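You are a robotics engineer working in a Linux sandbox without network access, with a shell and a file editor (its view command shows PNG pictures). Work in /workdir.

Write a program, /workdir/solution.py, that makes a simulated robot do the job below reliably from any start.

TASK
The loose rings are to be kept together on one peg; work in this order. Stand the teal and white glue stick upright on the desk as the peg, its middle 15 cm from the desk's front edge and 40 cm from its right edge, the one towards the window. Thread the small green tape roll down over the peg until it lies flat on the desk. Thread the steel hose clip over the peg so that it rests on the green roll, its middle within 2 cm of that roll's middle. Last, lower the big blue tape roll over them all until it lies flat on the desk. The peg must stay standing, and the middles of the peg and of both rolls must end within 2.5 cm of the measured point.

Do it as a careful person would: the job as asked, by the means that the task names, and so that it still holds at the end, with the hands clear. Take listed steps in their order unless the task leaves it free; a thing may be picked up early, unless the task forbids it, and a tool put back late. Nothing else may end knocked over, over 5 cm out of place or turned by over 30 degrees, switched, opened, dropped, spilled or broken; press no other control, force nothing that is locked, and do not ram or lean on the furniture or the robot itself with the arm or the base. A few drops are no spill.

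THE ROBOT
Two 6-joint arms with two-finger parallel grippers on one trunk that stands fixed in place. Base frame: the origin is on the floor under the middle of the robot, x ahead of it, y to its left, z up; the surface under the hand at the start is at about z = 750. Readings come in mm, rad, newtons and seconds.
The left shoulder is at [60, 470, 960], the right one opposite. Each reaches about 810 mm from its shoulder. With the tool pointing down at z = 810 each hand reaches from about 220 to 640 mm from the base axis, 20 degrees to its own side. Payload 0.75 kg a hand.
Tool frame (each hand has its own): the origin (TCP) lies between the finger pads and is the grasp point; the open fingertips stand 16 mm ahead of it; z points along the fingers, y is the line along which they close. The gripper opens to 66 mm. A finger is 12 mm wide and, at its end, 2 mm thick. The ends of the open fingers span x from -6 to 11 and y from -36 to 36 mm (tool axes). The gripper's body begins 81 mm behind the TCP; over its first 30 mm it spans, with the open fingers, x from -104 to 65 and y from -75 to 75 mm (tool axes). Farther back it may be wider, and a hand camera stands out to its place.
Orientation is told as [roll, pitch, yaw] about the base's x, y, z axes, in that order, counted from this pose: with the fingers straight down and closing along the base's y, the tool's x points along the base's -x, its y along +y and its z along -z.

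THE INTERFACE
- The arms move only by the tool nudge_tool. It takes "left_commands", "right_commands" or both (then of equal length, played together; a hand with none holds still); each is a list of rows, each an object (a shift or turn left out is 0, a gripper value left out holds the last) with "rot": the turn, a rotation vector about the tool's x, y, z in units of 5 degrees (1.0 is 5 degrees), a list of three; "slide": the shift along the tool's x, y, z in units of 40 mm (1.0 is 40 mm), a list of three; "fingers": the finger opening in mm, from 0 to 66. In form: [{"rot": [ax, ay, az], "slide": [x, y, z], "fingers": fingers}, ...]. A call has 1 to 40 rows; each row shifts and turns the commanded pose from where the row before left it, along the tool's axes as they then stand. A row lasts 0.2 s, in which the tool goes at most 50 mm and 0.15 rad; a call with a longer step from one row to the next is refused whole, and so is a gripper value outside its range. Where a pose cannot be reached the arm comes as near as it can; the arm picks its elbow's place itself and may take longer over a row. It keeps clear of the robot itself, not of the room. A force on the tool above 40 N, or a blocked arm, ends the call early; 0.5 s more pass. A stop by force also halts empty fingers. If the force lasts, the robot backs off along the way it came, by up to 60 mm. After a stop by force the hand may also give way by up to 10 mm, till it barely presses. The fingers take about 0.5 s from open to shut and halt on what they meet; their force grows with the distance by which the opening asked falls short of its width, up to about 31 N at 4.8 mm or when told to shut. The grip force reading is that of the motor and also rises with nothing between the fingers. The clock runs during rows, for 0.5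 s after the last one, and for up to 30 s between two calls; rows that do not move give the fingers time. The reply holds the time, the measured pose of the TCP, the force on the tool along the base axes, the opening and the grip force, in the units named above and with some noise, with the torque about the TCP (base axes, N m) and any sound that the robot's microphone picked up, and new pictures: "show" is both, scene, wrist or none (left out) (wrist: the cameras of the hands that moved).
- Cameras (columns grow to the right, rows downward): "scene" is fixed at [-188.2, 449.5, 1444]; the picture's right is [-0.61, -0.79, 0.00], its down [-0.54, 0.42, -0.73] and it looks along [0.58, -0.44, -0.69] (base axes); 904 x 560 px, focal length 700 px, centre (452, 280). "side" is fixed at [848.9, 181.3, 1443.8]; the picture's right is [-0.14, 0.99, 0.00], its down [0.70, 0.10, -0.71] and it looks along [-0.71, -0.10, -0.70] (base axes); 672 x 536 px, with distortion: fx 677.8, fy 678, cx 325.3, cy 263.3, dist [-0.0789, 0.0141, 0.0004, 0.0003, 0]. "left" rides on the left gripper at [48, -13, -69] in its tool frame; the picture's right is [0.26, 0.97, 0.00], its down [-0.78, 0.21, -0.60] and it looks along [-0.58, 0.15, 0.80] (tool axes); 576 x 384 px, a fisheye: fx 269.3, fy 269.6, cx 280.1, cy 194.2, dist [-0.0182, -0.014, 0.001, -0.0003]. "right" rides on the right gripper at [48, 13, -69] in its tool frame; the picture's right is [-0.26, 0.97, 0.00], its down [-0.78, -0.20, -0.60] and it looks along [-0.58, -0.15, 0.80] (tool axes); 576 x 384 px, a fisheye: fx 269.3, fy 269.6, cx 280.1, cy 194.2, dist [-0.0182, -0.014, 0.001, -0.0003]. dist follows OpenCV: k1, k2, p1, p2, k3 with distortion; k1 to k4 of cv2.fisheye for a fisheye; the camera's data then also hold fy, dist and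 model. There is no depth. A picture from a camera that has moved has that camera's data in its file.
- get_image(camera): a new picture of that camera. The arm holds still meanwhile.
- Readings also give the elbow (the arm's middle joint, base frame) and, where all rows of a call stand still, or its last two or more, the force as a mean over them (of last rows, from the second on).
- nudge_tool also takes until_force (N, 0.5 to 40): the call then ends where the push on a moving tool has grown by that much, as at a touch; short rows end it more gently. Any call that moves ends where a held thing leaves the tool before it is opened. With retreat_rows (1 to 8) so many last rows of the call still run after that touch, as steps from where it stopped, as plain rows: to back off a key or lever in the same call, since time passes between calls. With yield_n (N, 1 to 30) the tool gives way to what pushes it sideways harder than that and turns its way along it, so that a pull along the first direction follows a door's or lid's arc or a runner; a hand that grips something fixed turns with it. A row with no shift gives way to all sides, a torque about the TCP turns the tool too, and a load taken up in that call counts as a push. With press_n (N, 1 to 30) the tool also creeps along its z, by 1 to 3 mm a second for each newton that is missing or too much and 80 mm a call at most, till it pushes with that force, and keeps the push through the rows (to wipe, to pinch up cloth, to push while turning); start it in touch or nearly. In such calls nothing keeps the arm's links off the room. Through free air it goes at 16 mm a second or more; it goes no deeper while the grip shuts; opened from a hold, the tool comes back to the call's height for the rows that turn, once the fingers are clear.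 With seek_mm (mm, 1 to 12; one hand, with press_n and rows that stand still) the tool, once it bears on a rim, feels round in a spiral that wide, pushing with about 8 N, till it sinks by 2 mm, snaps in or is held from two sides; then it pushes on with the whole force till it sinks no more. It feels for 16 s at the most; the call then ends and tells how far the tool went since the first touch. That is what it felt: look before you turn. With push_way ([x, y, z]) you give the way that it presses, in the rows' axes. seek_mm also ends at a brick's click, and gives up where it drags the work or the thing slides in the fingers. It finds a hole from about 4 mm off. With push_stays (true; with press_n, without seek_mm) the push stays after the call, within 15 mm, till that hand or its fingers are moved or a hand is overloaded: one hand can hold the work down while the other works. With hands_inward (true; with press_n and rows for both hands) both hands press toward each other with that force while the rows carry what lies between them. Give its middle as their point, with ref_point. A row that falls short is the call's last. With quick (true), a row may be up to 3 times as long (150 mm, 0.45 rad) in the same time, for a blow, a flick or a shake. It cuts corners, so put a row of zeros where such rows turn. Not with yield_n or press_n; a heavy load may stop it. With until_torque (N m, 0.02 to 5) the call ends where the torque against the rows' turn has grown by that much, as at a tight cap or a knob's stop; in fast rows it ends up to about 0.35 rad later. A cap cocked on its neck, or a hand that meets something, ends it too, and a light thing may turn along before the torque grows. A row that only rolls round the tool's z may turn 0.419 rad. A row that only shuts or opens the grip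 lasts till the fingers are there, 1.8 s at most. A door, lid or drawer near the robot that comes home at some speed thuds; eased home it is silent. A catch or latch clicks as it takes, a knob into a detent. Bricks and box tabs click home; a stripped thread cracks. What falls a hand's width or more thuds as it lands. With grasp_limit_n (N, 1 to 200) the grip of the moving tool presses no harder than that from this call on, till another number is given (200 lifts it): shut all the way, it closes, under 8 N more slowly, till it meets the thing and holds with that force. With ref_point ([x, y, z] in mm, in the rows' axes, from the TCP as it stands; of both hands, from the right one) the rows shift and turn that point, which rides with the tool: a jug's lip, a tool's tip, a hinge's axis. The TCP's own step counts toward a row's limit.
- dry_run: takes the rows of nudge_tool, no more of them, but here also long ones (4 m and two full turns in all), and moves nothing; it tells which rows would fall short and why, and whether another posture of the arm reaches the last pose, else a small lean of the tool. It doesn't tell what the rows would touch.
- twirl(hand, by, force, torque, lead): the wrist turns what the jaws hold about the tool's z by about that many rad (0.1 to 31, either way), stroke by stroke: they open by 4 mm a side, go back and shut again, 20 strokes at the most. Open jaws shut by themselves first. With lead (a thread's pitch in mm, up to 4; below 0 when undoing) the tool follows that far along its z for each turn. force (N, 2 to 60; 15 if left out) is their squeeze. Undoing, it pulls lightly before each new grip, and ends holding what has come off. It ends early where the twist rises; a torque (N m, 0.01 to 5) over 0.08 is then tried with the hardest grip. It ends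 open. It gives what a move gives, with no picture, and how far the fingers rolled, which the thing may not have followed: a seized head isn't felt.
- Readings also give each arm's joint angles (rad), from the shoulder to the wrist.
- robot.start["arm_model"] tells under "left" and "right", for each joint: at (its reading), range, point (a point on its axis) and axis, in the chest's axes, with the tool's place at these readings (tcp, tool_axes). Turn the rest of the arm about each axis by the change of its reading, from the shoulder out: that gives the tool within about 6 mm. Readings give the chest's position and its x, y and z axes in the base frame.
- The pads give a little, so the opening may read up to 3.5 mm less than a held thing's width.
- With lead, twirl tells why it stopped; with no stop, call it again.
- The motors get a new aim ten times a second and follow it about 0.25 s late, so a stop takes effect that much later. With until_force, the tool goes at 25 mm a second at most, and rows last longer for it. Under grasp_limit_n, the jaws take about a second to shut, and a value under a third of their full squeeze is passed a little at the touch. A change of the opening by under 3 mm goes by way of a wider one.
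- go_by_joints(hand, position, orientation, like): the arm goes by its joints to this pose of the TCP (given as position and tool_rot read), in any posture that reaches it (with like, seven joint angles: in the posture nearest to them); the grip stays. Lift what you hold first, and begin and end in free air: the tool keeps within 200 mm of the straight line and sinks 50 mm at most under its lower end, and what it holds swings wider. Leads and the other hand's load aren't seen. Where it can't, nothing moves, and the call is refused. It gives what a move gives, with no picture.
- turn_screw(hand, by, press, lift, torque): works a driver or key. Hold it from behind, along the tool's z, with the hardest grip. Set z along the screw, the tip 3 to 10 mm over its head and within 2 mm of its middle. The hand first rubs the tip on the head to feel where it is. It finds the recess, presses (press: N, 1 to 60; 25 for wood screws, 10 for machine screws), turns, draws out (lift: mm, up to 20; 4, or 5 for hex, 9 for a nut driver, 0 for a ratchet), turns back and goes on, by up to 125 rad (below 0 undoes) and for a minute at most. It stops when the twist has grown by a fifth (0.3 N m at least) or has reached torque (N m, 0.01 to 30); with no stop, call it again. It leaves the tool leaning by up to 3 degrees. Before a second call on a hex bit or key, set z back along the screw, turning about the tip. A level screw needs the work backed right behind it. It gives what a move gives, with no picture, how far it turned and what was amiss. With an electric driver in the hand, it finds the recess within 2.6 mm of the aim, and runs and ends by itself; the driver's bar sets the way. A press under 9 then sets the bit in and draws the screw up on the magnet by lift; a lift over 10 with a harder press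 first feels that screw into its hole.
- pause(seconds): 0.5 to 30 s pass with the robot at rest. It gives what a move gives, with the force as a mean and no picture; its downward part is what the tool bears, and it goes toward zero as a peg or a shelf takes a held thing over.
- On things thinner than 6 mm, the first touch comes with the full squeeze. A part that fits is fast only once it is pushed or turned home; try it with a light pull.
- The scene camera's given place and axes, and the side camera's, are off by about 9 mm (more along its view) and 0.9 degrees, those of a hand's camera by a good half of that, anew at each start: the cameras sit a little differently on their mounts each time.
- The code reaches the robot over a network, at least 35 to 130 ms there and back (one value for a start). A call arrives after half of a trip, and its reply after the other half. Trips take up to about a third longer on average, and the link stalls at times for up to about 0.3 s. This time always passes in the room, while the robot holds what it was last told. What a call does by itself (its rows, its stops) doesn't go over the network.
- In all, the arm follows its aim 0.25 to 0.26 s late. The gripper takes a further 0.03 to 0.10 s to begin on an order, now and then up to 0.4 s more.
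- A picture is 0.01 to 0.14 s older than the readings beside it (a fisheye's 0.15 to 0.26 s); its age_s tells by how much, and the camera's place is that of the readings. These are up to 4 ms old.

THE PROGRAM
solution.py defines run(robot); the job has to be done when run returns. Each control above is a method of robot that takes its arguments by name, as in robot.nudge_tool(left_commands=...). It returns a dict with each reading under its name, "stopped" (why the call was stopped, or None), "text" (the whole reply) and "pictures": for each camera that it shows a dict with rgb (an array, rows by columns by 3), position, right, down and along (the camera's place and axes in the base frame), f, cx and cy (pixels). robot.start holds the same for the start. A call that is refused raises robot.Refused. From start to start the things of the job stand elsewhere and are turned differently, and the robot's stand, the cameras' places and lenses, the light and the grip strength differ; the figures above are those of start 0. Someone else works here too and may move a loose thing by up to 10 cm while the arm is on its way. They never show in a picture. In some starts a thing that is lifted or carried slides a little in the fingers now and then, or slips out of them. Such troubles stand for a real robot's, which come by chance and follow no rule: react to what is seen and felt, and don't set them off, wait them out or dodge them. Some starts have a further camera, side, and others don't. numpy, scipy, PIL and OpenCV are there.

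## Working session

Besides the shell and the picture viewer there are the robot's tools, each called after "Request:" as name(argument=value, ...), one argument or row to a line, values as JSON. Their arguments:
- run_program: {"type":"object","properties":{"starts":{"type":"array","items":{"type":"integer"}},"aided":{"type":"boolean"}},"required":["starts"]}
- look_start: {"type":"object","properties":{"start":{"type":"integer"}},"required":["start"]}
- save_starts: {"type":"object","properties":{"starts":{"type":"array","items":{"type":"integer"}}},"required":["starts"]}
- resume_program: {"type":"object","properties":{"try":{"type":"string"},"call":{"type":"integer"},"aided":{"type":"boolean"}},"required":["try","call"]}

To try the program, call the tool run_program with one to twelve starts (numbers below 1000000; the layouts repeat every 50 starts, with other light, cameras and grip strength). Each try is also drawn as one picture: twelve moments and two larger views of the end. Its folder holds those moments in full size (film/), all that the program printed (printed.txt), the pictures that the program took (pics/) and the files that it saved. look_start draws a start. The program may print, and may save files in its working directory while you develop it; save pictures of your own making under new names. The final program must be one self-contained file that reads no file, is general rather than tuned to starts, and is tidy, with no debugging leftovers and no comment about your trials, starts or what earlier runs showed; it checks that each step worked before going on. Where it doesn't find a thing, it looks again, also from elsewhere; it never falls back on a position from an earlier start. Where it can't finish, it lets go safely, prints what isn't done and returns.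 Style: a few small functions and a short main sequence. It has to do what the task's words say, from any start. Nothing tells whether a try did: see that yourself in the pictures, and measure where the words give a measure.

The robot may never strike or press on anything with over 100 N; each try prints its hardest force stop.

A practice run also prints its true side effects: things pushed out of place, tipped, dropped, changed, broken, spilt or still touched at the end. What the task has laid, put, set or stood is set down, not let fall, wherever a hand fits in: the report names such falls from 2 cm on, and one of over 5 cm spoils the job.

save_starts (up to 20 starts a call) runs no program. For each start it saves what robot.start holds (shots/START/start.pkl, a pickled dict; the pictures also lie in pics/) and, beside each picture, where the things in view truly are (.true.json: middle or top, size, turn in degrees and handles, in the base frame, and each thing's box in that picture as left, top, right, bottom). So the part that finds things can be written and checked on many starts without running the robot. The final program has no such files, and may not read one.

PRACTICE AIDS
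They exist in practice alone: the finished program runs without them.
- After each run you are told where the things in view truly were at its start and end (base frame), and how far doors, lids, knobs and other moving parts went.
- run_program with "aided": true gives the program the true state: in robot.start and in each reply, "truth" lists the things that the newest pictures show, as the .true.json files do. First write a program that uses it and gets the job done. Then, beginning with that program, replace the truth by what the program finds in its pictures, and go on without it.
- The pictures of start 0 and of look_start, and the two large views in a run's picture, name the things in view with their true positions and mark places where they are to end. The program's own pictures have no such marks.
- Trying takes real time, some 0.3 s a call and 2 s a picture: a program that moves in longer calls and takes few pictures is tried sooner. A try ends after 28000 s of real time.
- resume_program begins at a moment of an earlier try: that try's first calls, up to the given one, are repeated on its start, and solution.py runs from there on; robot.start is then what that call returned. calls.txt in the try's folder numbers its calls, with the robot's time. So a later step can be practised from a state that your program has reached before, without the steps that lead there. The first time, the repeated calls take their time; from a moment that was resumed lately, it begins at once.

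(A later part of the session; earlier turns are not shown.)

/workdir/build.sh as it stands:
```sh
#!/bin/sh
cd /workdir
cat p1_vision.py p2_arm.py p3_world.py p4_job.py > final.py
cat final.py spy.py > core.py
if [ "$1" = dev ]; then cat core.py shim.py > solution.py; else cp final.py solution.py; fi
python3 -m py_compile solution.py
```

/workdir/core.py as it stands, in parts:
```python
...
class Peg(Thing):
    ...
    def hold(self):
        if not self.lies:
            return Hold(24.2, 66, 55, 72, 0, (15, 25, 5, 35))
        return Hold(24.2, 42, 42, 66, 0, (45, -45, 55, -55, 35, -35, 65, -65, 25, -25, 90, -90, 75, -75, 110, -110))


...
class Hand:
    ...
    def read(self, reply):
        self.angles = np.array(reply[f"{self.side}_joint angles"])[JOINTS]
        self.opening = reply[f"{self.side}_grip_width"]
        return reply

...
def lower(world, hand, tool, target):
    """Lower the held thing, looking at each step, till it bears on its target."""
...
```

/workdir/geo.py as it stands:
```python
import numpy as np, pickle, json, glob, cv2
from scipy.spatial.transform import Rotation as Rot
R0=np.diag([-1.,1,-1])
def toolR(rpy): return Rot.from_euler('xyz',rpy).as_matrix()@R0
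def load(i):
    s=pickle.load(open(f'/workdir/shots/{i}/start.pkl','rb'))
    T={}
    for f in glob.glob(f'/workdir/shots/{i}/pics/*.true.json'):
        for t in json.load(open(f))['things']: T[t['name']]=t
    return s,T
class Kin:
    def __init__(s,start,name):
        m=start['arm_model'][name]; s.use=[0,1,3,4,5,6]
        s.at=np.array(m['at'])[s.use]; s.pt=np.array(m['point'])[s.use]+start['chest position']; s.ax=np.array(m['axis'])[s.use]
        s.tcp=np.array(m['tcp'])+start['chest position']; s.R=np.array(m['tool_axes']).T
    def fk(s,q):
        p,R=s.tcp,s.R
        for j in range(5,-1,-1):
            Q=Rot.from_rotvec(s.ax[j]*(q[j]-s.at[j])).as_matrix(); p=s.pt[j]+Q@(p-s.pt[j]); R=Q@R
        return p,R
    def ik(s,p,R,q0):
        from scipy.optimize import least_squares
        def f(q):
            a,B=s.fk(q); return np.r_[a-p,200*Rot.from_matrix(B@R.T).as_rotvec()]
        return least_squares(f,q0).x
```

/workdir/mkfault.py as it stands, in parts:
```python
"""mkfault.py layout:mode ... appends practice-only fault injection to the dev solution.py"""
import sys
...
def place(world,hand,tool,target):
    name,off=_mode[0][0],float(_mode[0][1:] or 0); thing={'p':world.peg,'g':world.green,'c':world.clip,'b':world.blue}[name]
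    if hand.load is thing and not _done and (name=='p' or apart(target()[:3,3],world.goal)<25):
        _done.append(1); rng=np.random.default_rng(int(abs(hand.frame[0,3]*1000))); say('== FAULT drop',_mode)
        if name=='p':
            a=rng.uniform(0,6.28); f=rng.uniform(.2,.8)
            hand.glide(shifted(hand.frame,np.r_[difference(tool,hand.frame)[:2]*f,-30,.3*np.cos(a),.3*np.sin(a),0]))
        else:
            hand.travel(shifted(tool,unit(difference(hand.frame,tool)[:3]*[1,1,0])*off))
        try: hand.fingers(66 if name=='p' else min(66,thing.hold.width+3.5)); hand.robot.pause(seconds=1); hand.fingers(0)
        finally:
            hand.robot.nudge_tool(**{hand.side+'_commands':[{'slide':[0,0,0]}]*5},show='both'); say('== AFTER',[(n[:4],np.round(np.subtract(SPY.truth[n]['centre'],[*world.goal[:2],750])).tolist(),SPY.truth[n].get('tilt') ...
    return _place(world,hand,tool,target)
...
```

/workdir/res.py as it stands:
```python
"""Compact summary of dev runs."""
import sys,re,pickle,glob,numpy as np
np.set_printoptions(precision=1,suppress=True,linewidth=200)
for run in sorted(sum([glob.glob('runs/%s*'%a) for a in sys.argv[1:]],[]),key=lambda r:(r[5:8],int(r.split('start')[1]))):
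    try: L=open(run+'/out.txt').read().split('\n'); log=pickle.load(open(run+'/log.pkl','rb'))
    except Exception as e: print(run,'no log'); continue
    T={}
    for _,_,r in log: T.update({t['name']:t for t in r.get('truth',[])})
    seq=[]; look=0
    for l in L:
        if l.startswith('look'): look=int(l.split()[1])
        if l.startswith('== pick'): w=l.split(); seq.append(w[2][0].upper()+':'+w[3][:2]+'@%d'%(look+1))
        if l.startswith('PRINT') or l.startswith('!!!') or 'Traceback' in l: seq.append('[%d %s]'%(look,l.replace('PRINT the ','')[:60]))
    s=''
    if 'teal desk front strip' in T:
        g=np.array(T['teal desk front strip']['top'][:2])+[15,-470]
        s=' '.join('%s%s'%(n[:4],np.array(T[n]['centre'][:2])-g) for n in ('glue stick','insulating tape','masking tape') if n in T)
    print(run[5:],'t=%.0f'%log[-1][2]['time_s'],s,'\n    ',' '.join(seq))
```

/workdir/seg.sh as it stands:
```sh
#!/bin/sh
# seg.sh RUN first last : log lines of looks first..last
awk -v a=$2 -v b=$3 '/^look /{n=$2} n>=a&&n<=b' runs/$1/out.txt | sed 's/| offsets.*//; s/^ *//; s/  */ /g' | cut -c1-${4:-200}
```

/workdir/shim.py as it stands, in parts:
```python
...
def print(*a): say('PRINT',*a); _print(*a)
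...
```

View /workdir/runs/031_start21/film.png

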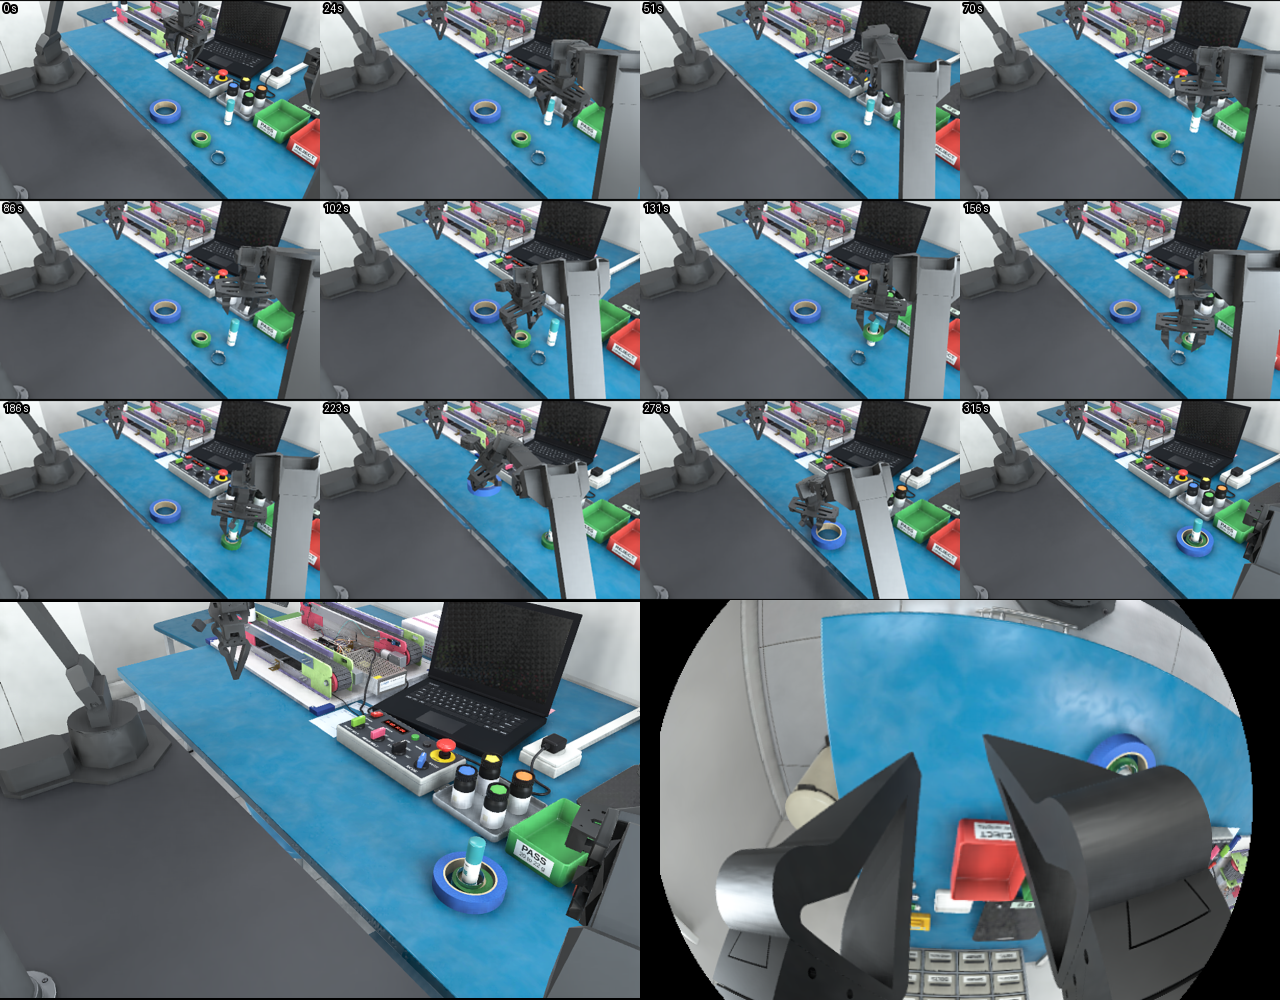

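```bash
cd /workdir; ./seg.sh 031_start21 75 90 | grep -v '^fit desk\|^best' ; python3 - <<'E'
import pickle
log=pickle.load(open('runs/031_start21/log.pkl','rb'))
last=None
for i,(n,k,r) in enumerate(log):
    for t in r.get('truth',[]):
        if t['name']=='masking tape' and i>150:
            s=(t['centre'],t['tilt'])
            if s!=last: print(i,r['time_s'],s,r['right_grip_width']); last=s
E
```

```text
look 75 right [384.3 -76. 816.1] []
fit blue t vis 0.67 match 0.80 shift [ 0. 0. -0.] [ 0.1 -0. 0. ]
fit blue t vis 0.67 match 0.80 shift [ 0. 0. -0.] [ 0.1 -0. 0. ]
fit glue s vis 0.43 match 0.94 shift [ 0.8 -0.4 -0.2] [ 0.1 0. -0. ]
fit hose c vis 0.23 match 0.92 shift [-0.2 -0.1 -1.1] [-0. 0. -0.]
seen glue err[-5.5 1.5 0.5]; hose err[-7. 0.7 -0.4] 
glide right [383.7 -76.9 802.3] yaw 30 lean 14 err [-0.6 -0. -0.3] t=298
look 76 right [383.2 -76.9 802. ] []
fit blue t vis 0.66 match 0.88 shift [-0. -0. 0.2] [ 0.1 -0.1 0. ]
fit blue t vis 0.66 match 0.88 shift [-0. -0. 0.2] [ 0.1 -0.1 0. ]
fit glue s vis 0.32 match 0.92 shift [0.3 0. 0.2] [-0.1 0.1 -0. ]
fit green vis 0.15 match 0.31 shift [ 0.3 -1. -0.2] [ 0.1 0. -0. ]
fit hose c vis 0.31 match 1.00 shift [-0.1 -0. -0.9] [ 0.1 -0. -0. ]
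seen glue err[-5.3 1.5 0.5]; hose err[-7.1 0.7 -0.4] 
glide right [383.8 -76.8 788. ] yaw 30 lean 14 err [0.7 0.7 1.4] t=300
look 77 right [384.5 -76.1 789.5] []
fit blue t vis 0.67 match 0.87 shift [ 0.3 -0.1 -0.3] [-0.2 -0.9 0. ]
fit blue t vis 0.67 match 0.87 shift [ 0.3 -0.1 -0.3] [-0.2 -0.9 0. ]
fit glue s vis 0.18 match 0.79 shift [-0.4 -0.3 -0. ] [ 0. 0. -0.]
fit green vis 0.12 match 0.69 shift [ 0.3 -0.9 0.4] [ 0.1 0.1 -0. ]
fit hose c vis 0.52 match 1.00 shift [ 0.2 -0.5 -1.1] [ 0.2 -0. -0. ]
seen glue err[-5.3 1.5 0.6]; hose err[-7.1 0.6 -0.5] 
glide right [384. -76.9 776.4] yaw 30 lean 14 err [ 1.8 -1.8 2.6] t=303
look 78 right [385.8 -78.7 779. ] []
fit blue t vis 0.67 match 0.87 shift [ 0. -0.1 -0. ] [-0. 0.1 0. ]
fit blue t vis 0.67 match 0.87 shift [ 0. -0.1 -0. ] [-0. 0.1 0. ]
fit green vis 0.12 match 0.85 shift [ 0.4 -0.9 1.1] [-0. -0. -0.]
fit hose c vis 0.46 match 0.83 shift [-0.1 -0. 0.1] [-0. -0.1 0. ]
seen hose err[-7.2 0.6 -0.5] 
fingers 25 -> 25.5
look 79 right [386.1 -79.5 777.3] []
fit hose c vis 0.42 match 0.19 shift [ 0. 0.5 -0.3] [0. 0. 0.]
fit blue t vis 0.77 match 0.86 shift [0.1 0.2 0.1] [ 0.1 0.1 -0. ]
seen blue err[-5.5 1. 0.1] tilt 0/179 
glide right [386.1 -79.6 900. ] yaw 30 lean 14 err [-0.8 2. 1.2] t=309
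glide right [352.5 -91.1 900. ] yaw 30 lean 15 err [-0.2 0.4 1.5] t=310
look 80 right [352.3 -90.7 901.5] ['blue ']
fit glue s vis 0.78 match 0.90 shift [ 1.5 -3.1 1.7] [ 0.2 0. -0.2]
fit green vis 0.56 match 0.62 shift [ 1.2 -2.9 1.3] [ 0. 0. -0.1]
fit hose c vis 0.73 match 0.83 shift [ 1.3 -3. 0.1] [-0. 0. -0.1]
fit blue t vis 0.88 match 0.99 shift [-1.8 2.8 -2. ] [0.1 0.2 0. ]
seen glue err[-5.9 2.1 0.6]; green err[-7. 0.2 0.1]; hose err[-6.2 -0.8 -0.6]; blue err[-7.5 3.4 0.1] tilt 0/179 
glide right [ 300. -380. 980.] yaw 20 lean 0 err [-0.9 4.9 2. ] t=315
PRINT The peg stands with all three rings on it.
151 216.3 ([323.0, 126.0, 762.0], 0) 39.7
152 217.4 ([323.0, 127.0, 763.0], 0) 17.7
154 221.7 ([319.0, 126.0, 873.0], 1) 17.7
155 222.7 ([319.0, 126.0, 880.0], 1) 17.7
156 228.5 ([386.0, -93.0, 884.0], 1) 17.7
157 229.8 ([317.0, -13.0, 762.0], 180) 21.8
185 277.9 ([313.0, -15.0, 763.0], 180) 16.4
187 282.4 ([310.0, -14.0, 883.0], 180) 16.3
188 284.8 ([403.0, -120.0, 888.0], 178) 15.4
189 285.5 ([403.0, -120.0, 889.0], 178) 15.3
190 287.2 ([407.0, -121.0, 871.0], 180) 15.3
192 289.7 ([408.0, -121.0, 851.0], 179) 15.3
194 292.2 ([409.0, -120.0, 827.0], 178) 15.3
195 293.2 ([408.0, -121.0, 823.0], 178) 15.3
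196 293.9 ([408.0, -121.0, 822.0], 179) 15.3
197 295.6 ([409.0, -119.0, 802.0], 179) 15.3
198 296.4 ([409.0, -119.0, 801.0], 179) 15.3
199 297.8 ([408.0, -120.0, 787.0], 179) 15.3
201 300.1 ([409.0, -120.0, 774.0], 179) 15.3
202 300.8 ([409.0, -119.0, 774.0], 179) 15.3
203 302.7 ([410.0, -122.0, 763.0], 179) 15.3
```

```bash
cd /workdir; python3 - <<'E'
s=open('mkfault.py').read()
s=s.replace("name,off=_mode[0][0],float","wide=_mode[0][0].isupper(); name,off=_mode[0][0].lower(),float")
s=s.replace("thing.hold.width+3.5)","thing.hold.width+(20 if wide else 3.5))")
open('mkfault.py','w').write(s)
E
./build.sh dev; python3 mkfault.py 31:B0 8:B14 10:b12 12:B30 17:B48 18:B64 28:c9 34:g14
```

```text
(no output)
```

Request:
run_program(
  starts=[31,8,10,12,17,18,28,34],
  aided=true,
)

```text
start 31: the program ran to its end; ended at 645 s after 309 calls; force stops 0; side effects: hose clip tipped; glue stick tipped; masking tape was dropped, not set down; masking tape was let fall 11 cm into its place; picture: runs/032_start31/film.png
truly, at the start (base frame, mm): glue stick middle [469.0, -15.0, 798.0], turned -131.0 degrees; teal desk front strip top [385.0, 350.0, 750.0], turned -90.0 degrees; insulating tape middle [458.0, 54.0, 759.0], turned -95.0 degrees; hose clip middle [398.0, -286.0, 756.0], turned -34.0 degrees; masking tape middle [316.0, 161.0, 762.0], turned -145.0 degrees; blue-spot cap middle [561.0, 33.0, 821.0], turned -90.0 degrees; mode dial middle [546.0, 131.0, 802.0], turned to 0.0 degrees (shut 0.0, open 60.0); green-spot cap middle [561.0, -39.0, 821.0], turned -40.0 degrees; blue-topped cylinder middle [561.0, 33.0, 789.0], turned -90.0 degrees; speed dial middle [546.0, 196.0, 802.0], turned to 90.0 degrees (shut 0.0, open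 180.0); emergency stop button middle [608.0, 129.0, 819.0], slid to 0.0 (shut 0.0, open 6.0); green-topped cylinder middle [561.0, -39.0, 789.0], turned -40.0 degrees; yellow-spot cap middle [629.0, 33.0, 821.0], turned 10.0 degrees; rear belt selector middle [546.0, 262.0, 802.0], turned to 0.0 degrees (shut -45.0, open 45.0); orange-spot cap middle [629.0, -39.0, 821.0], turned 60.0 degrees; reset button middle [609.0, 180.0, 794.0], slid to -0.0 (shut 0.0, open 3.0)
truly, at the end (base frame, mm): glue stick middle [422.0, -131.0, 786.0], turned 50.0 degrees; teal desk front strip top [385.0, 350.0, 750.0], turned -90.0 degrees; insulating tape middle [402.0, -109.0, 759.0], turned -140.0 degrees; hose clip middle [425.0, -136.0, 777.0], turned 35.0 degrees; masking tape middle [407.0, -116.0, 762.0], turned -89.0 degrees; front belt selector middle [546.0, 328.0, 802.0], turned to 0.0 degrees (shut -45.0, open 45.0); rear belt selector middle [546.0, 262.0, 802.0], turned to 0.0 degrees (shut -45.0, open 45.0); speed table note middle [569.0, 429.0, 751.0]; speed dial middle [546.0, 196.0, 802.0], turned to 90.0 degrees (shut 0.0, open 180.0); power switch middle [609.0, 340.0, 796.0], turned to 11.0 degrees (shut -11.0, open 11.0); reject bin middle [595.0, -285.0, 775.0], turned -90.0 degrees; mode dial middle [546.0, 131.0, 802.0], turned to 0.0 degrees (shut 0.0, open 60.0); jog button middle [609.0, 215.0, 794.0], slid to -0.0 (shut 0.0, open 3.0); front drive wheel middle [641.0, 534.0, 801.0], turned to 0.0 degrees (shut 0.0, open 360.0); reset button middle [609.0, 180.0, 794.0], slid to -0.0 (shut 0.0, open 3.0); sensor lead middle [634.0, 522.0, 759.0]
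truly, parts that move: mode dial turns from 0 (shut) to 60 (open) degrees: 0 at the start, 0 to 0 on the way, 0 at the end; speed dial turns from 0 (shut) to 180 (open) degrees: 90 at the start, 90 to 90 on the way, 90 at the end; emergency stop button slides from 0 (shut) to 6 (open) mm: 0 at the start, 0 to 0 on the way, 0 at the end; rear belt selector turns from -45 (shut) to 45 (open) degrees: 0 at the start, 0 to 0 on the way, 0 at the end; reset button slides from 0 (shut) to 3 (open) mm: -0 at the start, -0 to -0 on the way, -0 at the end; front belt selector turns from -45 (shut) to 45 (open) degrees: 0 at the start, 0 to 0 on the way, 0 at the end; power switch turns from -11 (shut) to 11 (open) degrees: 11 at the start, 11 to 11 on the way, 11 at the end; jog button slides from 0 (shut) to 3 (open) mm: -0 at the start, -0 to -0 on the way, -0 at the end
Trying again: the blue tape roll slipped out of the fingers.
Trying again: something is in the right hand's way.
Trying again: the glue stick lies otherwise than planned.
Trying again: the glue stick lies otherwise than planned.
Trying again: the glue stick is not where it was.
Trying again: something is in the right hand's way.
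Trying again: something is in the right hand's way.
Giving up: the hose clip was not found.
Not in place: glue stick, green tape roll, hose clip, blue tape roll.

start 8: the program ran to its end; ended at 420 s after 253 calls; force stops 0; side effects: masking tape was dropped, not set down; masking tape was let fall 10 cm into its place; picture: runs/032_start8/film.png
truly, at the start (base frame, mm): glue stick middle [457.0, -32.0, 798.0], turned -65.0 degrees; teal desk front strip top [385.0, 350.0, 750.0], turned -90.0 degrees; insulating tape middle [314.0, 128.0, 759.0], turned 57.0 degrees; hose clip middle [422.0, -314.0, 756.0], turned -71.0 degrees; masking tape middle [419.0, 263.0, 762.0], turned -60.0 degrees; green-spot cap middle [561.0, -39.0, 821.0], turned -40.0 degrees; blue-spot cap middle [561.0, 33.0, 821.0], turned -90.0 degrees; mode dial middle [546.0, 131.0, 802.0], turned to 0.0 degrees (shut 0.0, open 60.0); green-topped cylinder middle [561.0, -39.0, 789.0], turned -40.0 degrees; pass bin middle [595.0, -155.0, 775.0], turned -90.0 degrees; speed dial middle [546.0, 196.0, 802.0], turned to 90.0 degrees (shut 0.0, open 180.0); reject bin middle [595.0, -285.0, 775.0], turned -90.0 degrees; blue-topped cylinder middle [561.0, 33.0, 789.0], turned -90.0 degrees; orange-spot cap middle [629.0, -39.0, 821.0], turned 60.0 degrees; emergency stop button middle [608.0, 129.0, 819.0], slid to 0.0 (shut 0.0, open 6.0); rear belt selector middle [546.0, 262.0, 802.0], turned to 0.0 degrees (shut -45.0, open 45.0)
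truly, at the end (base frame, mm): glue stick middle [403.0, -119.0, 798.0], turned -55.0 degrees; teal desk front strip top [385.0, 350.0, 750.0], turned -90.0 degrees; insulating tape middle [403.0, -121.0, 759.0], turned -32.0 degrees; hose clip middle [399.0, -128.0, 775.0], turned -34.0 degrees; masking tape middle [406.0, -118.0, 762.0], turned 108.0 degrees; front belt selector middle [546.0, 328.0, 802.0], turned to 0.0 degrees (shut -45.0, open 45.0); rear belt selector middle [546.0, 262.0, 802.0], turned to 0.0 degrees (shut -45.0, open 45.0); speed table note middle [569.0, 429.0, 751.0]; speed dial middle [546.0, 196.0, 802.0], turned to 90.0 degrees (shut 0.0, open 180.0); power switch middle [609.0, 340.0, 796.0], turned to 11.0 degrees (shut -11.0, open 11.0); reject bin middle [595.0, -285.0, 775.0], turned -90.0 degrees; mode dial middle [546.0, 131.0, 802.0], turned to 0.0 degrees (shut 0.0, open 60.0); jog button middle [609.0, 215.0, 794.0], slid to -0.0 (shut 0.0, open 3.0); front drive wheel middle [641.0, 534.0, 801.0], turned to 0.0 degrees (shut 0.0, open 360.0); reset button middle [609.0, 180.0, 794.0], slid to -0.0 (shut 0.0, open 3.0); sensor lead middle [634.0, 522.0, 759.0]
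truly, parts that move: mode dial turns from 0 (shut) to 60 (open) degrees: 0 at the start, 0 to 0 on the way, 0 at the end; speed dial turns from 0 (shut) to 180 (open) degrees: 90 at the start, 90 to 90 on the way, 90 at the end; emergency stop button slides from 0 (shut) to 6 (open) mm: 0 at the start, 0 to 0 on the way, 0 at the end; rear belt selector turns from -45 (shut) to 45 (open) degrees: 0 at the start, 0 to 0 on the way, 0 at the end; front belt selector turns from -45 (shut) to 45 (open) degrees: 0 at the start, 0 to 0 on the way, 0 at the end; power switch turns from -11 (shut) to 11 (open) degrees: 11 at the start, 11 to 11 on the way, 11 at the end; jog button slides from 0 (shut) to 3 (open) mm: -0 at the start, -0 to -0 on the way, -0 at the end; reset button slides from 0 (shut) to 3 (open) mm: -0 at the start, -0 to -0 on the way, -0 at the end
Trying again: the hose clip lies otherwise than planned.
Trying again: the blue tape roll slipped out of the fingers.
The peg stands with all three rings on it.

start 10: the program ran to its end; ended at 493 s after 305 calls; force stops 0; side effects: masking tape was dropped, not set down; masking tape was let fall 11 cm into its place; picture: runs/032_start10/film.png
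truly, at the start (base frame, mm): glue stick middle [452.0, 29.0, 798.0], turned -167.0 degrees; teal desk front strip top [385.0, 400.0, 750.0], turned -90.0 degrees; insulating tape middle [377.0, 22.0, 759.0], turned 156.0 degrees; hose clip middle [466.0, -173.0, 756.0], turned -3.0 degrees; masking tape middle [379.0, 197.0, 762.0], turned 10.0 degrees; blue-spot cap middle [561.0, 83.0, 821.0], turned -90.0 degrees; green-spot cap middle [561.0, 11.0, 821.0], turned -40.0 degrees; mode dial middle [546.0, 181.0, 802.0], turned to 0.0 degrees (shut 0.0, open 60.0); blue-topped cylinder middle [561.0, 83.0, 789.0], turned -90.0 degrees; green-topped cylinder middle [561.0, 11.0, 789.0], turned -40.0 degrees; pass bin middle [595.0, -105.0, 775.0], turned -90.0 degrees; speed dial middle [546.0, 246.0, 802.0], turned to 90.0 degrees (shut 0.0, open 180.0); reject bin middle [595.0, -235.0, 775.0], turned -90.0 degrees; emergency stop button middle [608.0, 179.0, 819.0], slid to 0.0 (shut 0.0, open 6.0); orange-spot cap middle [629.0, 11.0, 821.0], turned 60.0 degrees; yellow-spot cap middle [629.0, 83.0, 821.0], turned 10.0 degrees
truly, at the end (base frame, mm): glue stick middle [403.0, -68.0, 798.0], turned 173.0 degrees; teal desk front strip top [385.0, 400.0, 750.0], turned -90.0 degrees; insulating tape middle [404.0, -68.0, 759.0], turned 116.0 degrees; hose clip middle [401.0, -70.0, 775.0], turned -52.0 degrees; masking tape middle [405.0, -64.0, 762.0], turned -85.0 degrees; front belt selector middle [546.0, 378.0, 802.0], turned to 0.0 degrees (shut -45.0, open 45.0); rear belt selector middle [546.0, 312.0, 802.0], turned to 0.0 degrees (shut -45.0, open 45.0); speed dial middle [546.0, 246.0, 802.0], turned to 90.0 degrees (shut 0.0, open 180.0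); power switch middle [609.0, 390.0, 796.0], turned to 11.0 degrees (shut -11.0, open 11.0); mode dial middle [546.0, 181.0, 802.0], turned to 0.0 degrees (shut 0.0, open 60.0); speed table note middle [569.0, 479.0, 751.0]; jog button middle [609.0, 265.0, 794.0], slid to -0.0 (shut 0.0, open 3.0); reset button middle [609.0, 230.0, 794.0], slid to -0.0 (shut 0.0, open 3.0); reject bin middle [595.0, -235.0, 775.0], turned -90.0 degrees; emergency stop button middle [608.0, 179.0, 819.0], slid to 0.0 (shut 0.0, open 6.0); blue-spot cap middle [561.0, 83.0, 821.0], turned -90.0 degrees
truly, parts that move: mode dial turns from 0 (shut) to 60 (open) degrees: 0 at the start, 0 to 0 on the way, 0 at the end; speed dial turns from 0 (shut) to 180 (open) degrees: 90 at the start, 90 to 90 on the way, 90 at the end; emergency stop button slides from 0 (shut) to 6 (open) mm: 0 at the start, 0 to 0 on the way, 0 at the end; front belt selector turns from -45 (shut) to 45 (open) degrees: 0 at the start, 0 to 0 on the way, 0 at the end; rear belt selector turns from -45 (shut) to 45 (open) degrees: 0 at the start, 0 to 0 on the way, 0 at the end; power switch turns from -11 (shut) to 11 (open) degrees: 11 at the start, 11 to 11 on the way, 11 at the end; jog button slides from 0 (shut) to 3 (open) mm: -0 at the start, -0 to -0 on the way, -0 at the end; reset button slides from 0 (shut) to 3 (open) mm: -0 at the start, -0 to -0 on the way, -0 at the end
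Trying again: the blue tape roll slipped out of the fingers.
Trying again: the blue tape roll lies otherwise than planned.
The peg stands with all three rings on it.

start 12: the program ran to its end; ended at 397 s after 259 calls; force stops 0; side effects: masking tape tipped; picture: runs/032_start12/film.png
truly, at the start (base frame, mm): glue stick middle [465.0, 26.0, 798.0], turned 105.0 degrees; teal desk front strip top [385.0, 400.0, 750.0], turned -90.0 degrees; insulating tape middle [334.0, 81.0, 759.0], turned 59.0 degrees; hose clip middle [331.0, -163.0, 756.0], turned 67.0 degrees; masking tape middle [369.0, 359.0, 762.0], turned -40.0 degrees; speed dial middle [546.0, 246.0, 802.0], turned to 90.0 degrees (shut 0.0, open 180.0); rear belt selector middle [546.0, 312.0, 802.0], turned to 0.0 degrees (shut -45.0, open 45.0); mode dial middle [546.0, 181.0, 802.0], turned to 0.0 degrees (shut 0.0, open 60.0); front belt selector middle [546.0, 378.0, 802.0], turned to 0.0 degrees (shut -45.0, open 45.0); emergency stop button middle [608.0, 179.0, 819.0], slid to 0.0 (shut 0.0, open 6.0); jog button middle [609.0, 265.0, 794.0], slid to -0.0 (shut 0.0, open 3.0); reset button middle [609.0, 230.0, 794.0], slid to -0.0 (shut 0.0, open 3.0); blue-spot cap middle [561.0, 83.0, 821.0], turned -90.0 degrees; power switch middle [609.0, 390.0, 796.0], turned to 11.0 degrees (shut -11.0, open 11.0); blue-topped cylinder middle [561.0, 83.0, 789.0], turned -90.0 degrees; yellow-spot cap middle [629.0, 83.0, 821.0], turned 10.0 degrees
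truly, at the end (base frame, mm): 
truly, parts that move: speed dial turns from 0 (shut) to 180 (open) degrees: 90 at the start, 90 to 90 on the way, 90 at the end; rear belt selector turns from -45 (shut) to 45 (open) degrees: 0 at the start, 0 to 0 on the way, 0 at the end; mode dial turns from 0 (shut) to 60 (open) degrees: 0 at the start, 0 to 0 on the way, 0 at the end; front belt selector turns from -45 (shut) to 45 (open) degrees: 0 at the start, 0 to 0 on the way, 0 at the end; emergency stop button slides from 0 (shut) to 6 (open) mm: 0 at the start, 0 to 0 on the way, 0 at the end; jog button slides from 0 (shut) to 3 (open) mm: -0 at the start, -0 to -0 on the way, -0 at the end; reset button slides from 0 (shut) to 3 (open) mm: -0 at the start, -0 to -0 on the way, -0 at the end; power switch turns from -11 (shut) to 11 (open) degrees: 11 at the start, 11 to 11 on the way, 11 at the end
Trying again: the blue tape roll slipped out of the fingers.
The peg stands with all three rings on it.

start 17: the program ran to its end; ended at 487 s after 285 calls; force stops 0; side effects: masking tape on the floor; masking tape was dropped, not set down; picture: runs/032_start17/film.png
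truly, at the start (base frame, mm): glue stick middle [442.0, 29.0, 798.0], turned -55.0 degrees; teal desk front strip top [385.0, 400.0, 750.0], turned -90.0 degrees; insulating tape middle [278.0, 19.0, 759.0], turned -163.0 degrees; hose clip middle [348.0, -237.0, 756.0], turned -89.0 degrees; masking tape middle [364.0, 191.0, 762.0], turned 165.0 degrees; green-spot cap middle [561.0, 11.0, 821.0], turned -40.0 degrees; pass bin middle [595.0, -105.0, 775.0], turned -90.0 degrees; green-topped cylinder middle [561.0, 11.0, 789.0], turned -40.0 degrees; reject bin middle [595.0, -235.0, 775.0], turned -90.0 degrees; orange-spot cap middle [629.0, 11.0, 821.0], turned 60.0 degrees; blue-spot cap middle [561.0, 83.0, 821.0], turned -90.0 degrees; orange-topped cylinder middle [629.0, 11.0, 789.0], turned 60.0 degrees; blue-topped cylinder middle [561.0, 83.0, 789.0], turned -90.0 degrees; mode dial middle [546.0, 181.0, 802.0], turned to 0.0 degrees (shut 0.0, open 60.0); grey test piece tray middle [595.0, 47.0, 759.0], turned -90.0 degrees; speed dial middle [546.0, 246.0, 802.0], turned to 90.0 degrees (shut 0.0, open 180.0)
truly, at the end (base frame, mm): glue stick middle [404.0, -67.0, 798.0], turned -75.0 degrees; teal desk front strip top [385.0, 400.0, 750.0], turned -90.0 degrees; insulating tape middle [404.0, -66.0, 759.0], turned 116.0 degrees; hose clip middle [399.0, -69.0, 775.0], turned -74.0 degrees; masking tape middle [225.0, 202.0, 12.0], turned 68.0 degrees; front belt selector middle [546.0, 378.0, 802.0], turned to 0.0 degrees (shut -45.0, open 45.0); rear belt selector middle [546.0, 312.0, 802.0], turned to 0.0 degrees (shut -45.0, open 45.0); speed dial middle [546.0, 246.0, 802.0], turned to 90.0 degrees (shut 0.0, open 180.0); power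 switch middle [609.0, 390.0, 796.0], turned to 11.0 degrees (shut -11.0, open 11.0); mode dial middle [546.0, 181.0, 802.0], turned to 0.0 degrees (shut 0.0, open 60.0); speed table note middle [569.0, 479.0, 751.0]; jog button middle [609.0, 265.0, 794.0], slid to -0.0 (shut 0.0, open 3.0); reset button middle [609.0, 230.0, 794.0], slid to -0.0 (shut 0.0, open 3.0); reject bin middle [595.0, -235.0, 775.0], turned -90.0 degrees; emergency stop button middle [608.0, 179.0, 819.0], slid to 0.0 (shut 0.0, open 6.0); blue-spot cap middle [561.0, 83.0, 821.0], turned -90.0 degrees
truly, parts that move: mode dial turns from 0 (shut) to 60 (open) degrees: 0 at the start, 0 to 0 on the way, 0 at the end; speed dial turns from 0 (shut) to 180 (open) degrees: 90 at the start, 90 to 90 on the way, 90 at the end; front belt selector turns from -45 (shut) to 45 (open) degrees: 0 at the start, 0 to 0 on the way, 0 at the end; rear belt selector turns from -45 (shut) to 45 (open) degrees: 0 at the start, 0 to 0 on the way, 0 at the end; power switch turns from -11 (shut) to 11 (open) degrees: 11 at the start, 11 to 11 on the way, 11 at the end; jog button slides from 0 (shut) to 3 (open) mm: -0 at the start, -0 to -0 on the way, -0 at the end; reset button slides from 0 (shut) to 3 (open) mm: -0 at the start, -0 to -0 on the way, -0 at the end; emergency stop button slides from 0 (shut) to 6 (open) mm: 0 at the start, 0 to 0 on the way, 0 at the end
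Trying again: the blue tape roll slipped out of the fingers.
Giving up: the blue tape roll was not found.
Not in place: blue tape roll.

start 18: the program ran to its end; ended at 1477 s after 436 calls; force stops 0; side effects: hose clip tipped; glue stick tipped; masking tape was dropped, not set down; masking tape was let fall 9 cm into its place; picture: runs/032_start18/film.png
truly, at the start (base frame, mm): glue stick middle [489.0, 20.0, 798.0], turned -151.0 degrees; teal desk front strip top [385.0, 400.0, 750.0], turned -90.0 degrees; insulating tape middle [331.0, 96.0, 759.0], turned 9.0 degrees; hose clip middle [374.0, -261.0, 756.0], turned -133.0 degrees; masking tape middle [347.0, 219.0, 762.0], turned -66.0 degrees; reject bin middle [595.0, -235.0, 775.0], turned -90.0 degrees; pass bin middle [595.0, -105.0, 775.0], turned -90.0 degrees; green-spot cap middle [561.0, 11.0, 821.0], turned -40.0 degrees; mode dial middle [546.0, 181.0, 802.0], turned to 0.0 degrees (shut 0.0, open 60.0); blue-spot cap middle [561.0, 83.0, 821.0], turned -90.0 degrees; green-topped cylinder middle [561.0, 11.0, 789.0], turned -40.0 degrees; speed dial middle [546.0, 246.0, 802.0], turned to 90.0 degrees (shut 0.0, open 180.0); orange-spot cap middle [629.0, 11.0, 821.0], turned 60.0 degrees; blue-topped cylinder middle [561.0, 83.0, 789.0], turned -90.0 degrees; rear belt selector middle [546.0, 312.0, 802.0], turned to 0.0 degrees (shut -45.0, open 45.0); emergency stop button middle [608.0, 179.0, 819.0], slid to 0.0 (shut 0.0, open 6.0)
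truly, at the end (base frame, mm): glue stick middle [446.0, -89.0, 776.0], turned -88.0 degrees; teal desk front strip top [385.0, 400.0, 750.0], turned -90.0 degrees; insulating tape middle [403.0, -68.0, 759.0], turned -73.0 degrees; hose clip middle [420.0, -84.0, 793.0], turned -104.0 degrees; masking tape middle [402.0, -91.0, 788.0], turned -178.0 degrees; front belt selector middle [546.0, 378.0, 802.0], turned to 0.0 degrees (shut -45.0, open 45.0); rear belt selector middle [546.0, 312.0, 802.0], turned to 0.0 degrees (shut -45.0, open 45.0); speed dial middle [546.0, 246.0, 802.0], turned to 90.0 degrees (shut 0.0, open 180.0); power switch middle [609.0, 390.0, 796.0], turned to 11.0 degrees (shut -11.0, open 11.0); mode dial middle [546.0, 181.0, 802.0], turned to 0.0 degrees (shut 0.0, open 60.0); speed table note middle [569.0, 479.0, 751.0]; jog button middle [609.0, 265.0, 794.0], slid to -0.0 (shut 0.0, open 3.0); reset button middle [609.0, 230.0, 794.0], slid to -0.0 (shut 0.0, open 3.0); reject bin middle [595.0, -235.0, 775.0], turned -90.0 degrees; emergency stop button middle [608.0, 179.0, 819.0], slid to 0.0 (shut 0.0, open 6.0); blue-spot cap middle [561.0, 83.0, 821.0], turned -90.0 degrees
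truly, parts that move: mode dial turns from 0 (shut) to 60 (open) degrees: 0 at the start, 0 to 0 on the way, 0 at the end; speed dial turns from 0 (shut) to 180 (open) degrees: 90 at the start, 90 to 90 on the way, 90 at the end; rear belt selector turns from -45 (shut) to 45 (open) degrees: 0 at the start, 0 to 0 on the way, 0 at the end; emergency stop button slides from 0 (shut) to 6 (open) mm: 0 at the start, 0 to 0 on the way, 0 at the end; front belt selector turns from -45 (shut) to 45 (open) degrees: 0 at the start, 0 to 0 on the way, 0 at the end; power switch turns from -11 (shut) to 11 (open) degrees: 11 at the start, 11 to 11 on the way, 11 at the end; jog button slides from 0 (shut) to 3 (open) mm: -0 at the start, -0 to -0 on the way, -0 at the end; reset button slides from 0 (shut) to 3 (open) mm: -0 at the start, -0 to -0 on the way, -0 at the end
Trying again: the blue tape roll slipped out of the fingers.
Trying again: the blue tape roll is not where it was.
Trying again: the glue stick lies otherwise than planned.
Trying again: the glue stick is not where it was.
Trying again: the glue stick lies otherwise than planned.
Trying again: the glue stick is not where it was.
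Trying again: the glue stick lies otherwise than planned.
Trying again: the glue stick is not where it was.
Trying again: the glue stick is not where it was.
Trying again: the glue stick lies otherwise than planned.
Trying again: the glue stick is not where it was.
Giving up: the glue stick was not found.
Not in place: glue stick, green tape roll, hose clip, blue tape roll.

start 28: the program ran to its end; ended at 463 s after 300 calls; force stops 0; side effects: hose clip was dropped, not set down; picture: runs/032_start28/film.png
truly, at the start (base frame, mm): glue stick middle [433.0, 78.0, 798.0], turned -72.0 degrees; teal desk front strip top [385.0, 450.0, 750.0], turned -90.0 degrees; insulating tape middle [294.0, 156.0, 759.0], turned 60.0 degrees; hose clip middle [302.0, -130.0, 756.0], turned 118.0 degrees; masking tape middle [306.0, 312.0, 762.0], turned 23.0 degrees; mode dial middle [546.0, 231.0, 802.0], turned to 0.0 degrees (shut 0.0, open 60.0); speed dial middle [546.0, 296.0, 802.0], turned to 90.0 degrees (shut 0.0, open 180.0); blue-spot cap middle [561.0, 133.0, 821.0], turned -90.0 degrees; rear belt selector middle [546.0, 362.0, 802.0], turned to 0.0 degrees (shut -45.0, open 45.0); emergency stop button middle [608.0, 229.0, 819.0], slid to 0.0 (shut 0.0, open 6.0); blue-topped cylinder middle [561.0, 133.0, 789.0], turned -90.0 degrees; green-spot cap middle [561.0, 61.0, 821.0], turned -40.0 degrees; reset button middle [609.0, 280.0, 794.0], slid to -0.0 (shut 0.0, open 3.0); front belt selector middle [546.0, 428.0, 802.0], turned to 0.0 degrees (shut -45.0, open 45.0); jog button middle [609.0, 315.0, 794.0], slid to -0.0 (shut 0.0, open 3.0); yellow-spot cap middle [629.0, 133.0, 821.0], turned 10.0 degrees
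truly, at the end (base frame, mm): glue stick middle [404.0, -21.0, 798.0], turned -121.0 degrees; teal desk front strip top [385.0, 450.0, 750.0], turned -90.0 degrees; insulating tape middle [402.0, -17.0, 759.0], turned -10.0 degrees; hose clip middle [405.0, -16.0, 775.0], turned 133.0 degrees; masking tape middle [407.0, -18.0, 762.0], turned 80.0 degrees; rear belt selector middle [546.0, 362.0, 802.0], turned to 0.0 degrees (shut -45.0, open 45.0); front belt selector middle [546.0, 428.0, 802.0], turned to 0.0 degrees (shut -45.0, open 45.0); speed dial middle [546.0, 296.0, 802.0], turned to 90.0 degrees (shut 0.0, open 180.0); mode dial middle [546.0, 231.0, 802.0], turned to 0.0 degrees (shut 0.0, open 60.0); power switch middle [609.0, 440.0, 796.0], turned to 11.0 degrees (shut -11.0, open 11.0); emergency stop button middle [608.0, 229.0, 819.0], slid to 0.0 (shut 0.0, open 6.0); speed table note middle [569.0, 529.0, 751.0]; blue-spot cap middle [561.0, 133.0, 821.0], turned -90.0 degrees; reject bin middle [595.0, -185.0, 775.0], turned -90.0 degrees; blue-topped cylinder middle [561.0, 133.0, 789.0], turned -90.0 degrees; yellow-spot cap middle [629.0, 133.0, 821.0], turned 10.0 degrees
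truly, parts that move: mode dial turns from 0 (shut) to 60 (open) degrees: 0 at the start, 0 to 0 on the way, 0 at the end; speed dial turns from 0 (shut) to 180 (open) degrees: 90 at the start, 90 to 90 on the way, 90 at the end; rear belt selector turns from -45 (shut) to 45 (open) degrees: 0 at the start, 0 to 0 on the way, 0 at the end; emergency stop button slides from 0 (shut) to 6 (open) mm: 0 at the start, 0 to 0 on the way, 0 at the end; reset button slides from 0 (shut) to 3 (open) mm: -0 at the start, -0 to -0 on the way, -0 at the end; front belt selector turns from -45 (shut) to 45 (open) degrees: 0 at the start, 0 to 0 on the way, 0 at the end; jog button slides from 0 (shut) to 3 (open) mm: -0 at the start, -0 to -0 on the way, -0 at the end; power switch turns from -11 (shut) to 11 (open) degrees: 11 at the start, 11 to 11 on the way, 11 at the end
Trying again: the hose clip slipped out of the fingers.
Trying again: the hose clip lies otherwise than planned.
Trying again: the blue tape roll slipped out of the fingers.
The peg stands with all three rings on it.

start 34: the program ran to its end; ended at 640 s after 385 calls; force stops 0; side effects: none; picture: runs/032_start34/film.png
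truly, at the start (base frame, mm): glue stick middle [483.0, -7.0, 798.0], turned 126.0 degrees; teal desk front strip top [385.0, 400.0, 750.0], turned -90.0 degrees; insulating tape middle [312.0, -58.0, 759.0], turned -142.0 degrees; hose clip middle [322.0, -161.0, 756.0], turned -71.0 degrees; masking tape middle [328.0, 207.0, 762.0], turned -75.0 degrees; green-spot cap middle [561.0, 11.0, 821.0], turned -40.0 degrees; blue-spot cap middle [561.0, 83.0, 821.0], turned -90.0 degrees; mode dial middle [546.0, 181.0, 802.0], turned to 0.0 degrees (shut 0.0, open 60.0); green-topped cylinder middle [561.0, 11.0, 789.0], turned -40.0 degrees; speed dial middle [546.0, 246.0, 802.0], turned to 90.0 degrees (shut 0.0, open 180.0); pass bin middle [595.0, -105.0, 775.0], turned -90.0 degrees; blue-topped cylinder middle [561.0, 83.0, 789.0], turned -90.0 degrees; emergency stop button middle [608.0, 179.0, 819.0], slid to 0.0 (shut 0.0, open 6.0); reject bin middle [595.0, -235.0, 775.0], turned -90.0 degrees; rear belt selector middle [546.0, 312.0, 802.0], turned to 0.0 degrees (shut -45.0, open 45.0); orange-spot cap middle [629.0, 11.0, 821.0], turned 60.0 degrees
truly, at the end (base frame, mm): glue stick middle [402.0, -65.0, 798.0], turned 177.0 degrees; teal desk front strip top [385.0, 400.0, 750.0], turned -90.0 degrees; insulating tape middle [402.0, -66.0, 759.0], turned -123.0 degrees; hose clip middle [399.0, -68.0, 775.0], turned -70.0 degrees; masking tape middle [402.0, -63.0, 762.0], turned -155.0 degrees; rear belt selector middle [546.0, 312.0, 802.0], turned to 0.0 degrees (shut -45.0, open 45.0); speed dial middle [546.0, 246.0, 802.0], turned to 90.0 degrees (shut 0.0, open 180.0); mode dial middle [546.0, 181.0, 802.0], turned to 0.0 degrees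 (shut 0.0, open 60.0); reset button middle [609.0, 230.0, 794.0], slid to -0.0 (shut 0.0, open 3.0); reject bin middle [595.0, -235.0, 775.0], turned -90.0 degrees; emergency stop button middle [608.0, 179.0, 819.0], slid to 0.0 (shut 0.0, open 6.0); blue-spot cap middle [561.0, 83.0, 821.0], turned -90.0 degrees; blue-topped cylinder middle [561.0, 83.0, 789.0], turned -90.0 degrees
truly, parts that move: mode dial turns from 0 (shut) to 60 (open) degrees: 0 at the start, 0 to 0 on the way, 0 at the end; speed dial turns from 0 (shut) to 180 (open) degrees: 90 at the start, 90 to 90 on the way, 90 at the end; emergency stop button slides from 0 (shut) to 6 (open) mm: 0 at the start, 0 to 0 on the way, 0 at the end; rear belt selector turns from -45 (shut) to 45 (open) degrees: 0 at the start, 0 to 0 on the way, 0 at the end; front belt selector turns from -45 (shut) to 45 (open) degrees: 0 at the start, 0 to 0 on the way, 0 at the end; power switch turns from -11 (shut) to 11 (open) degrees: 11 at the start, 11 to 11 on the way, 11 at the end; jog button slides from 0 (shut) to 3 (open) mm: -0 at the start, -0 to -0 on the way, -0 at the end; reset button slides from 0 (shut) to 3 (open) mm: -0 at the start, -0 to -0 on the way, -0 at the end
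Trying again: the green tape roll lies otherwise than planned.
Trying again: the green tape roll slipped out of the fingers.
Trying again: the glue stick has left its place.
Trying again: the glue stick does not come to rest.
The peg stands with all three rings on it.
```

```bash
cd /workdir; for r in runs/032_*; do echo $r $(grep -h 'FAULT' $r/out.txt) ; grep -h 'AFTER' $r/out.txt; done; python3 res.py 032 | grep -v '^032' | sed 's/PRINT Trying again: the //g; s/PRINT//g' | cut -c1-600
```

```text
runs/032_start10 == FAULT drop ['b12']
== AFTER [('glue', [10.0, -1.0, 48.0], 0), ('insu', [12.0, 2.0, 9.0], 0), ('hose', [8.0, -1.0, 25.0], 0), ('mask', [-5.0, 9.0, 25.0], 14)]
runs/032_start12 == FAULT drop ['B30']
== AFTER [('glue', [12.0, 2.0, 48.0], 0), ('insu', [15.0, -1.0, 9.0], 0), ('hose', [16.0, 2.0, 25.0], 0), ('mask', [-104.0, 105.0, 12.0], 180)]
runs/032_start17 == FAULT drop ['B48']
== AFTER [('glue', [-1.0, 4.0, 48.0], 0), ('insu', [-1.0, 5.0, 9.0], 0), ('hose', [-6.0, 2.0, 25.0], 0), ('mask', [-180.0, 273.0, -738.0], 0)]
runs/032_start18 == FAULT drop ['B64']
== AFTER [('glue', [50.0, -24.0, 26.0], 108), ('insu', [7.0, -3.0, 9.0], 0), ('hose', [24.0, -20.0, 43.0], 88), ('mask', [2.0, -17.0, 37.0], 28)]
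runs/032_start28 == FAULT drop ['c9']
== AFTER [('glue', [6.0, -1.0, 48.0], 0), ('insu', [8.0, -0.0, 9.0], 0), ('hose', [-68.0, -21.0, 6.0], 0), ('mask', [-92.0, 332.0, 12.0], 0)]
runs/032_start31 == FAULT drop ['B0']
== AFTER [('glue', [37.0, -12.0, 35.0], 78), ('insu', [10.0, 7.0, 9.0], 0), ('hose', [30.0, -10.0, 31.0], 49), ('mask', [15.0, 1.0, 12.0], 0)]
runs/032_start34 == FAULT drop ['g14']
== AFTER [('glue', [20.0, -52.0, 13.0], 90), ('insu', [-61.0, 173.0, 9.0], 0), ('hose', [-77.0, -95.0, 6.0], 0), ('mask', [-72.0, 281.0, 12.0], 0)]
runs/032_start8 == FAULT drop ['B14']
== AFTER [('glue', [-0.0, 1.0, 48.0], 0), ('insu', [1.0, -0.0, 9.0], 0), ('hose', [-3.0, -8.0, 25.0], 0), ('mask', [-6.0, -1.0, 12.0], 0)]
     R:gl@6 R:gr@21 R:ho@38 [38 hose clip lies otherwise than planne] R:ho@39 L:bl@55 R:bl@72 [78 blue tape roll slipped out of the fi] R:bl@84 [100  The peg stands with all three rings on it.]
     R:gl@9 R:gr@24 R:ho@41 L:bl@57 R:bl@74 [80 blue tape roll slipped out of the fi] R:bl@83 R:bl@100 [103 blue tape roll lies otherwise than p] R:bl@104 [120  The peg stands with all three rings on it.]
     R:gl@6 R:gr@21 R:ho@38 L:bl@54 R:bl@71 [77 blue tape roll slipped out of the fi] R:bl@79 [95  The peg stands with all three rings on it.]
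     R:gl@6 R:gr@21 R:ho@38 L:bl@54 R:bl@71 [77 blue tape roll slipped out of the fi] [107  Giving up: the blue tape roll was not found.] [107  Not in place: blue tape roll.]
     R:gl@6 R:gr@21 R:ho@38 L:bl@54 R:bl@71 [77 blue tape roll slipped out of the fi] R:bl@86 [91 blue tape roll is not where it was.] R:gl@93 [93 glue stick lies otherwise than plann] L:gl@94 [94 glue stick is not where it was.] R:gl@100 [100 glue stick lies otherwise than plann] R:gl@101 [101 glue stick is not where it was.] R:gl@112 [112 glue stick lies otherwise than plann] R:gl@113 [113 glue stick is not where it was.] R:gl@129 [129 glue stick is not where it was.] R:gl@145 [145 glue stick lies otherwise than plann] R:gl@146 [146 glue stick is not where it was.] [176  Giving up: the glue 
     R:gl@6 R:gr@21 R:ho@38 [44 hose clip slipped out of the fingers] R:ho@48 [48 hose clip lies otherwise than planne] R:ho@49 L:bl@65 [71 !!! stopped stopped in row 8 (left hand): the held thing lef] [71 blue tape roll slipped out of the fi] L:bl@74 R:bl@91 [107  The peg stands with all three rings on it.]
     R:gl@6 R:gr@21 R:ho@38 R:bl@54 [60 blue tape roll slipped out of the fi] R:bl@66 [69  Trying again: something is in the right hand's way.] R:gl@70 [70 glue stick lies otherwise than plann] R:gl@71 [71 glue stick lies otherwise than plann] R:gl@72 [72 glue stick is not where it was.] R:bl@81 [85  Trying again: something is in the right hand's way.] R:bl@86 [90  Trying again: something is in the right hand's way.] [120  Giving up: the hose clip was not found.] [120  Not in place: glue stick, green tape roll, hose clip, ]
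     R:gl@6 R:gr@21 [24 green tape roll lies otherwise than ] R:gr@25 [31 green tape roll slipped out of the f] R:gr@35 [42 glue stick has left its place.] R:gl@53 [65 glue stick does not come to rest.] R:gl@74 R:gr@89 R:ho@106 L:bl@122 R:bl@139 [155  The peg stands with all three rings on it.]
```

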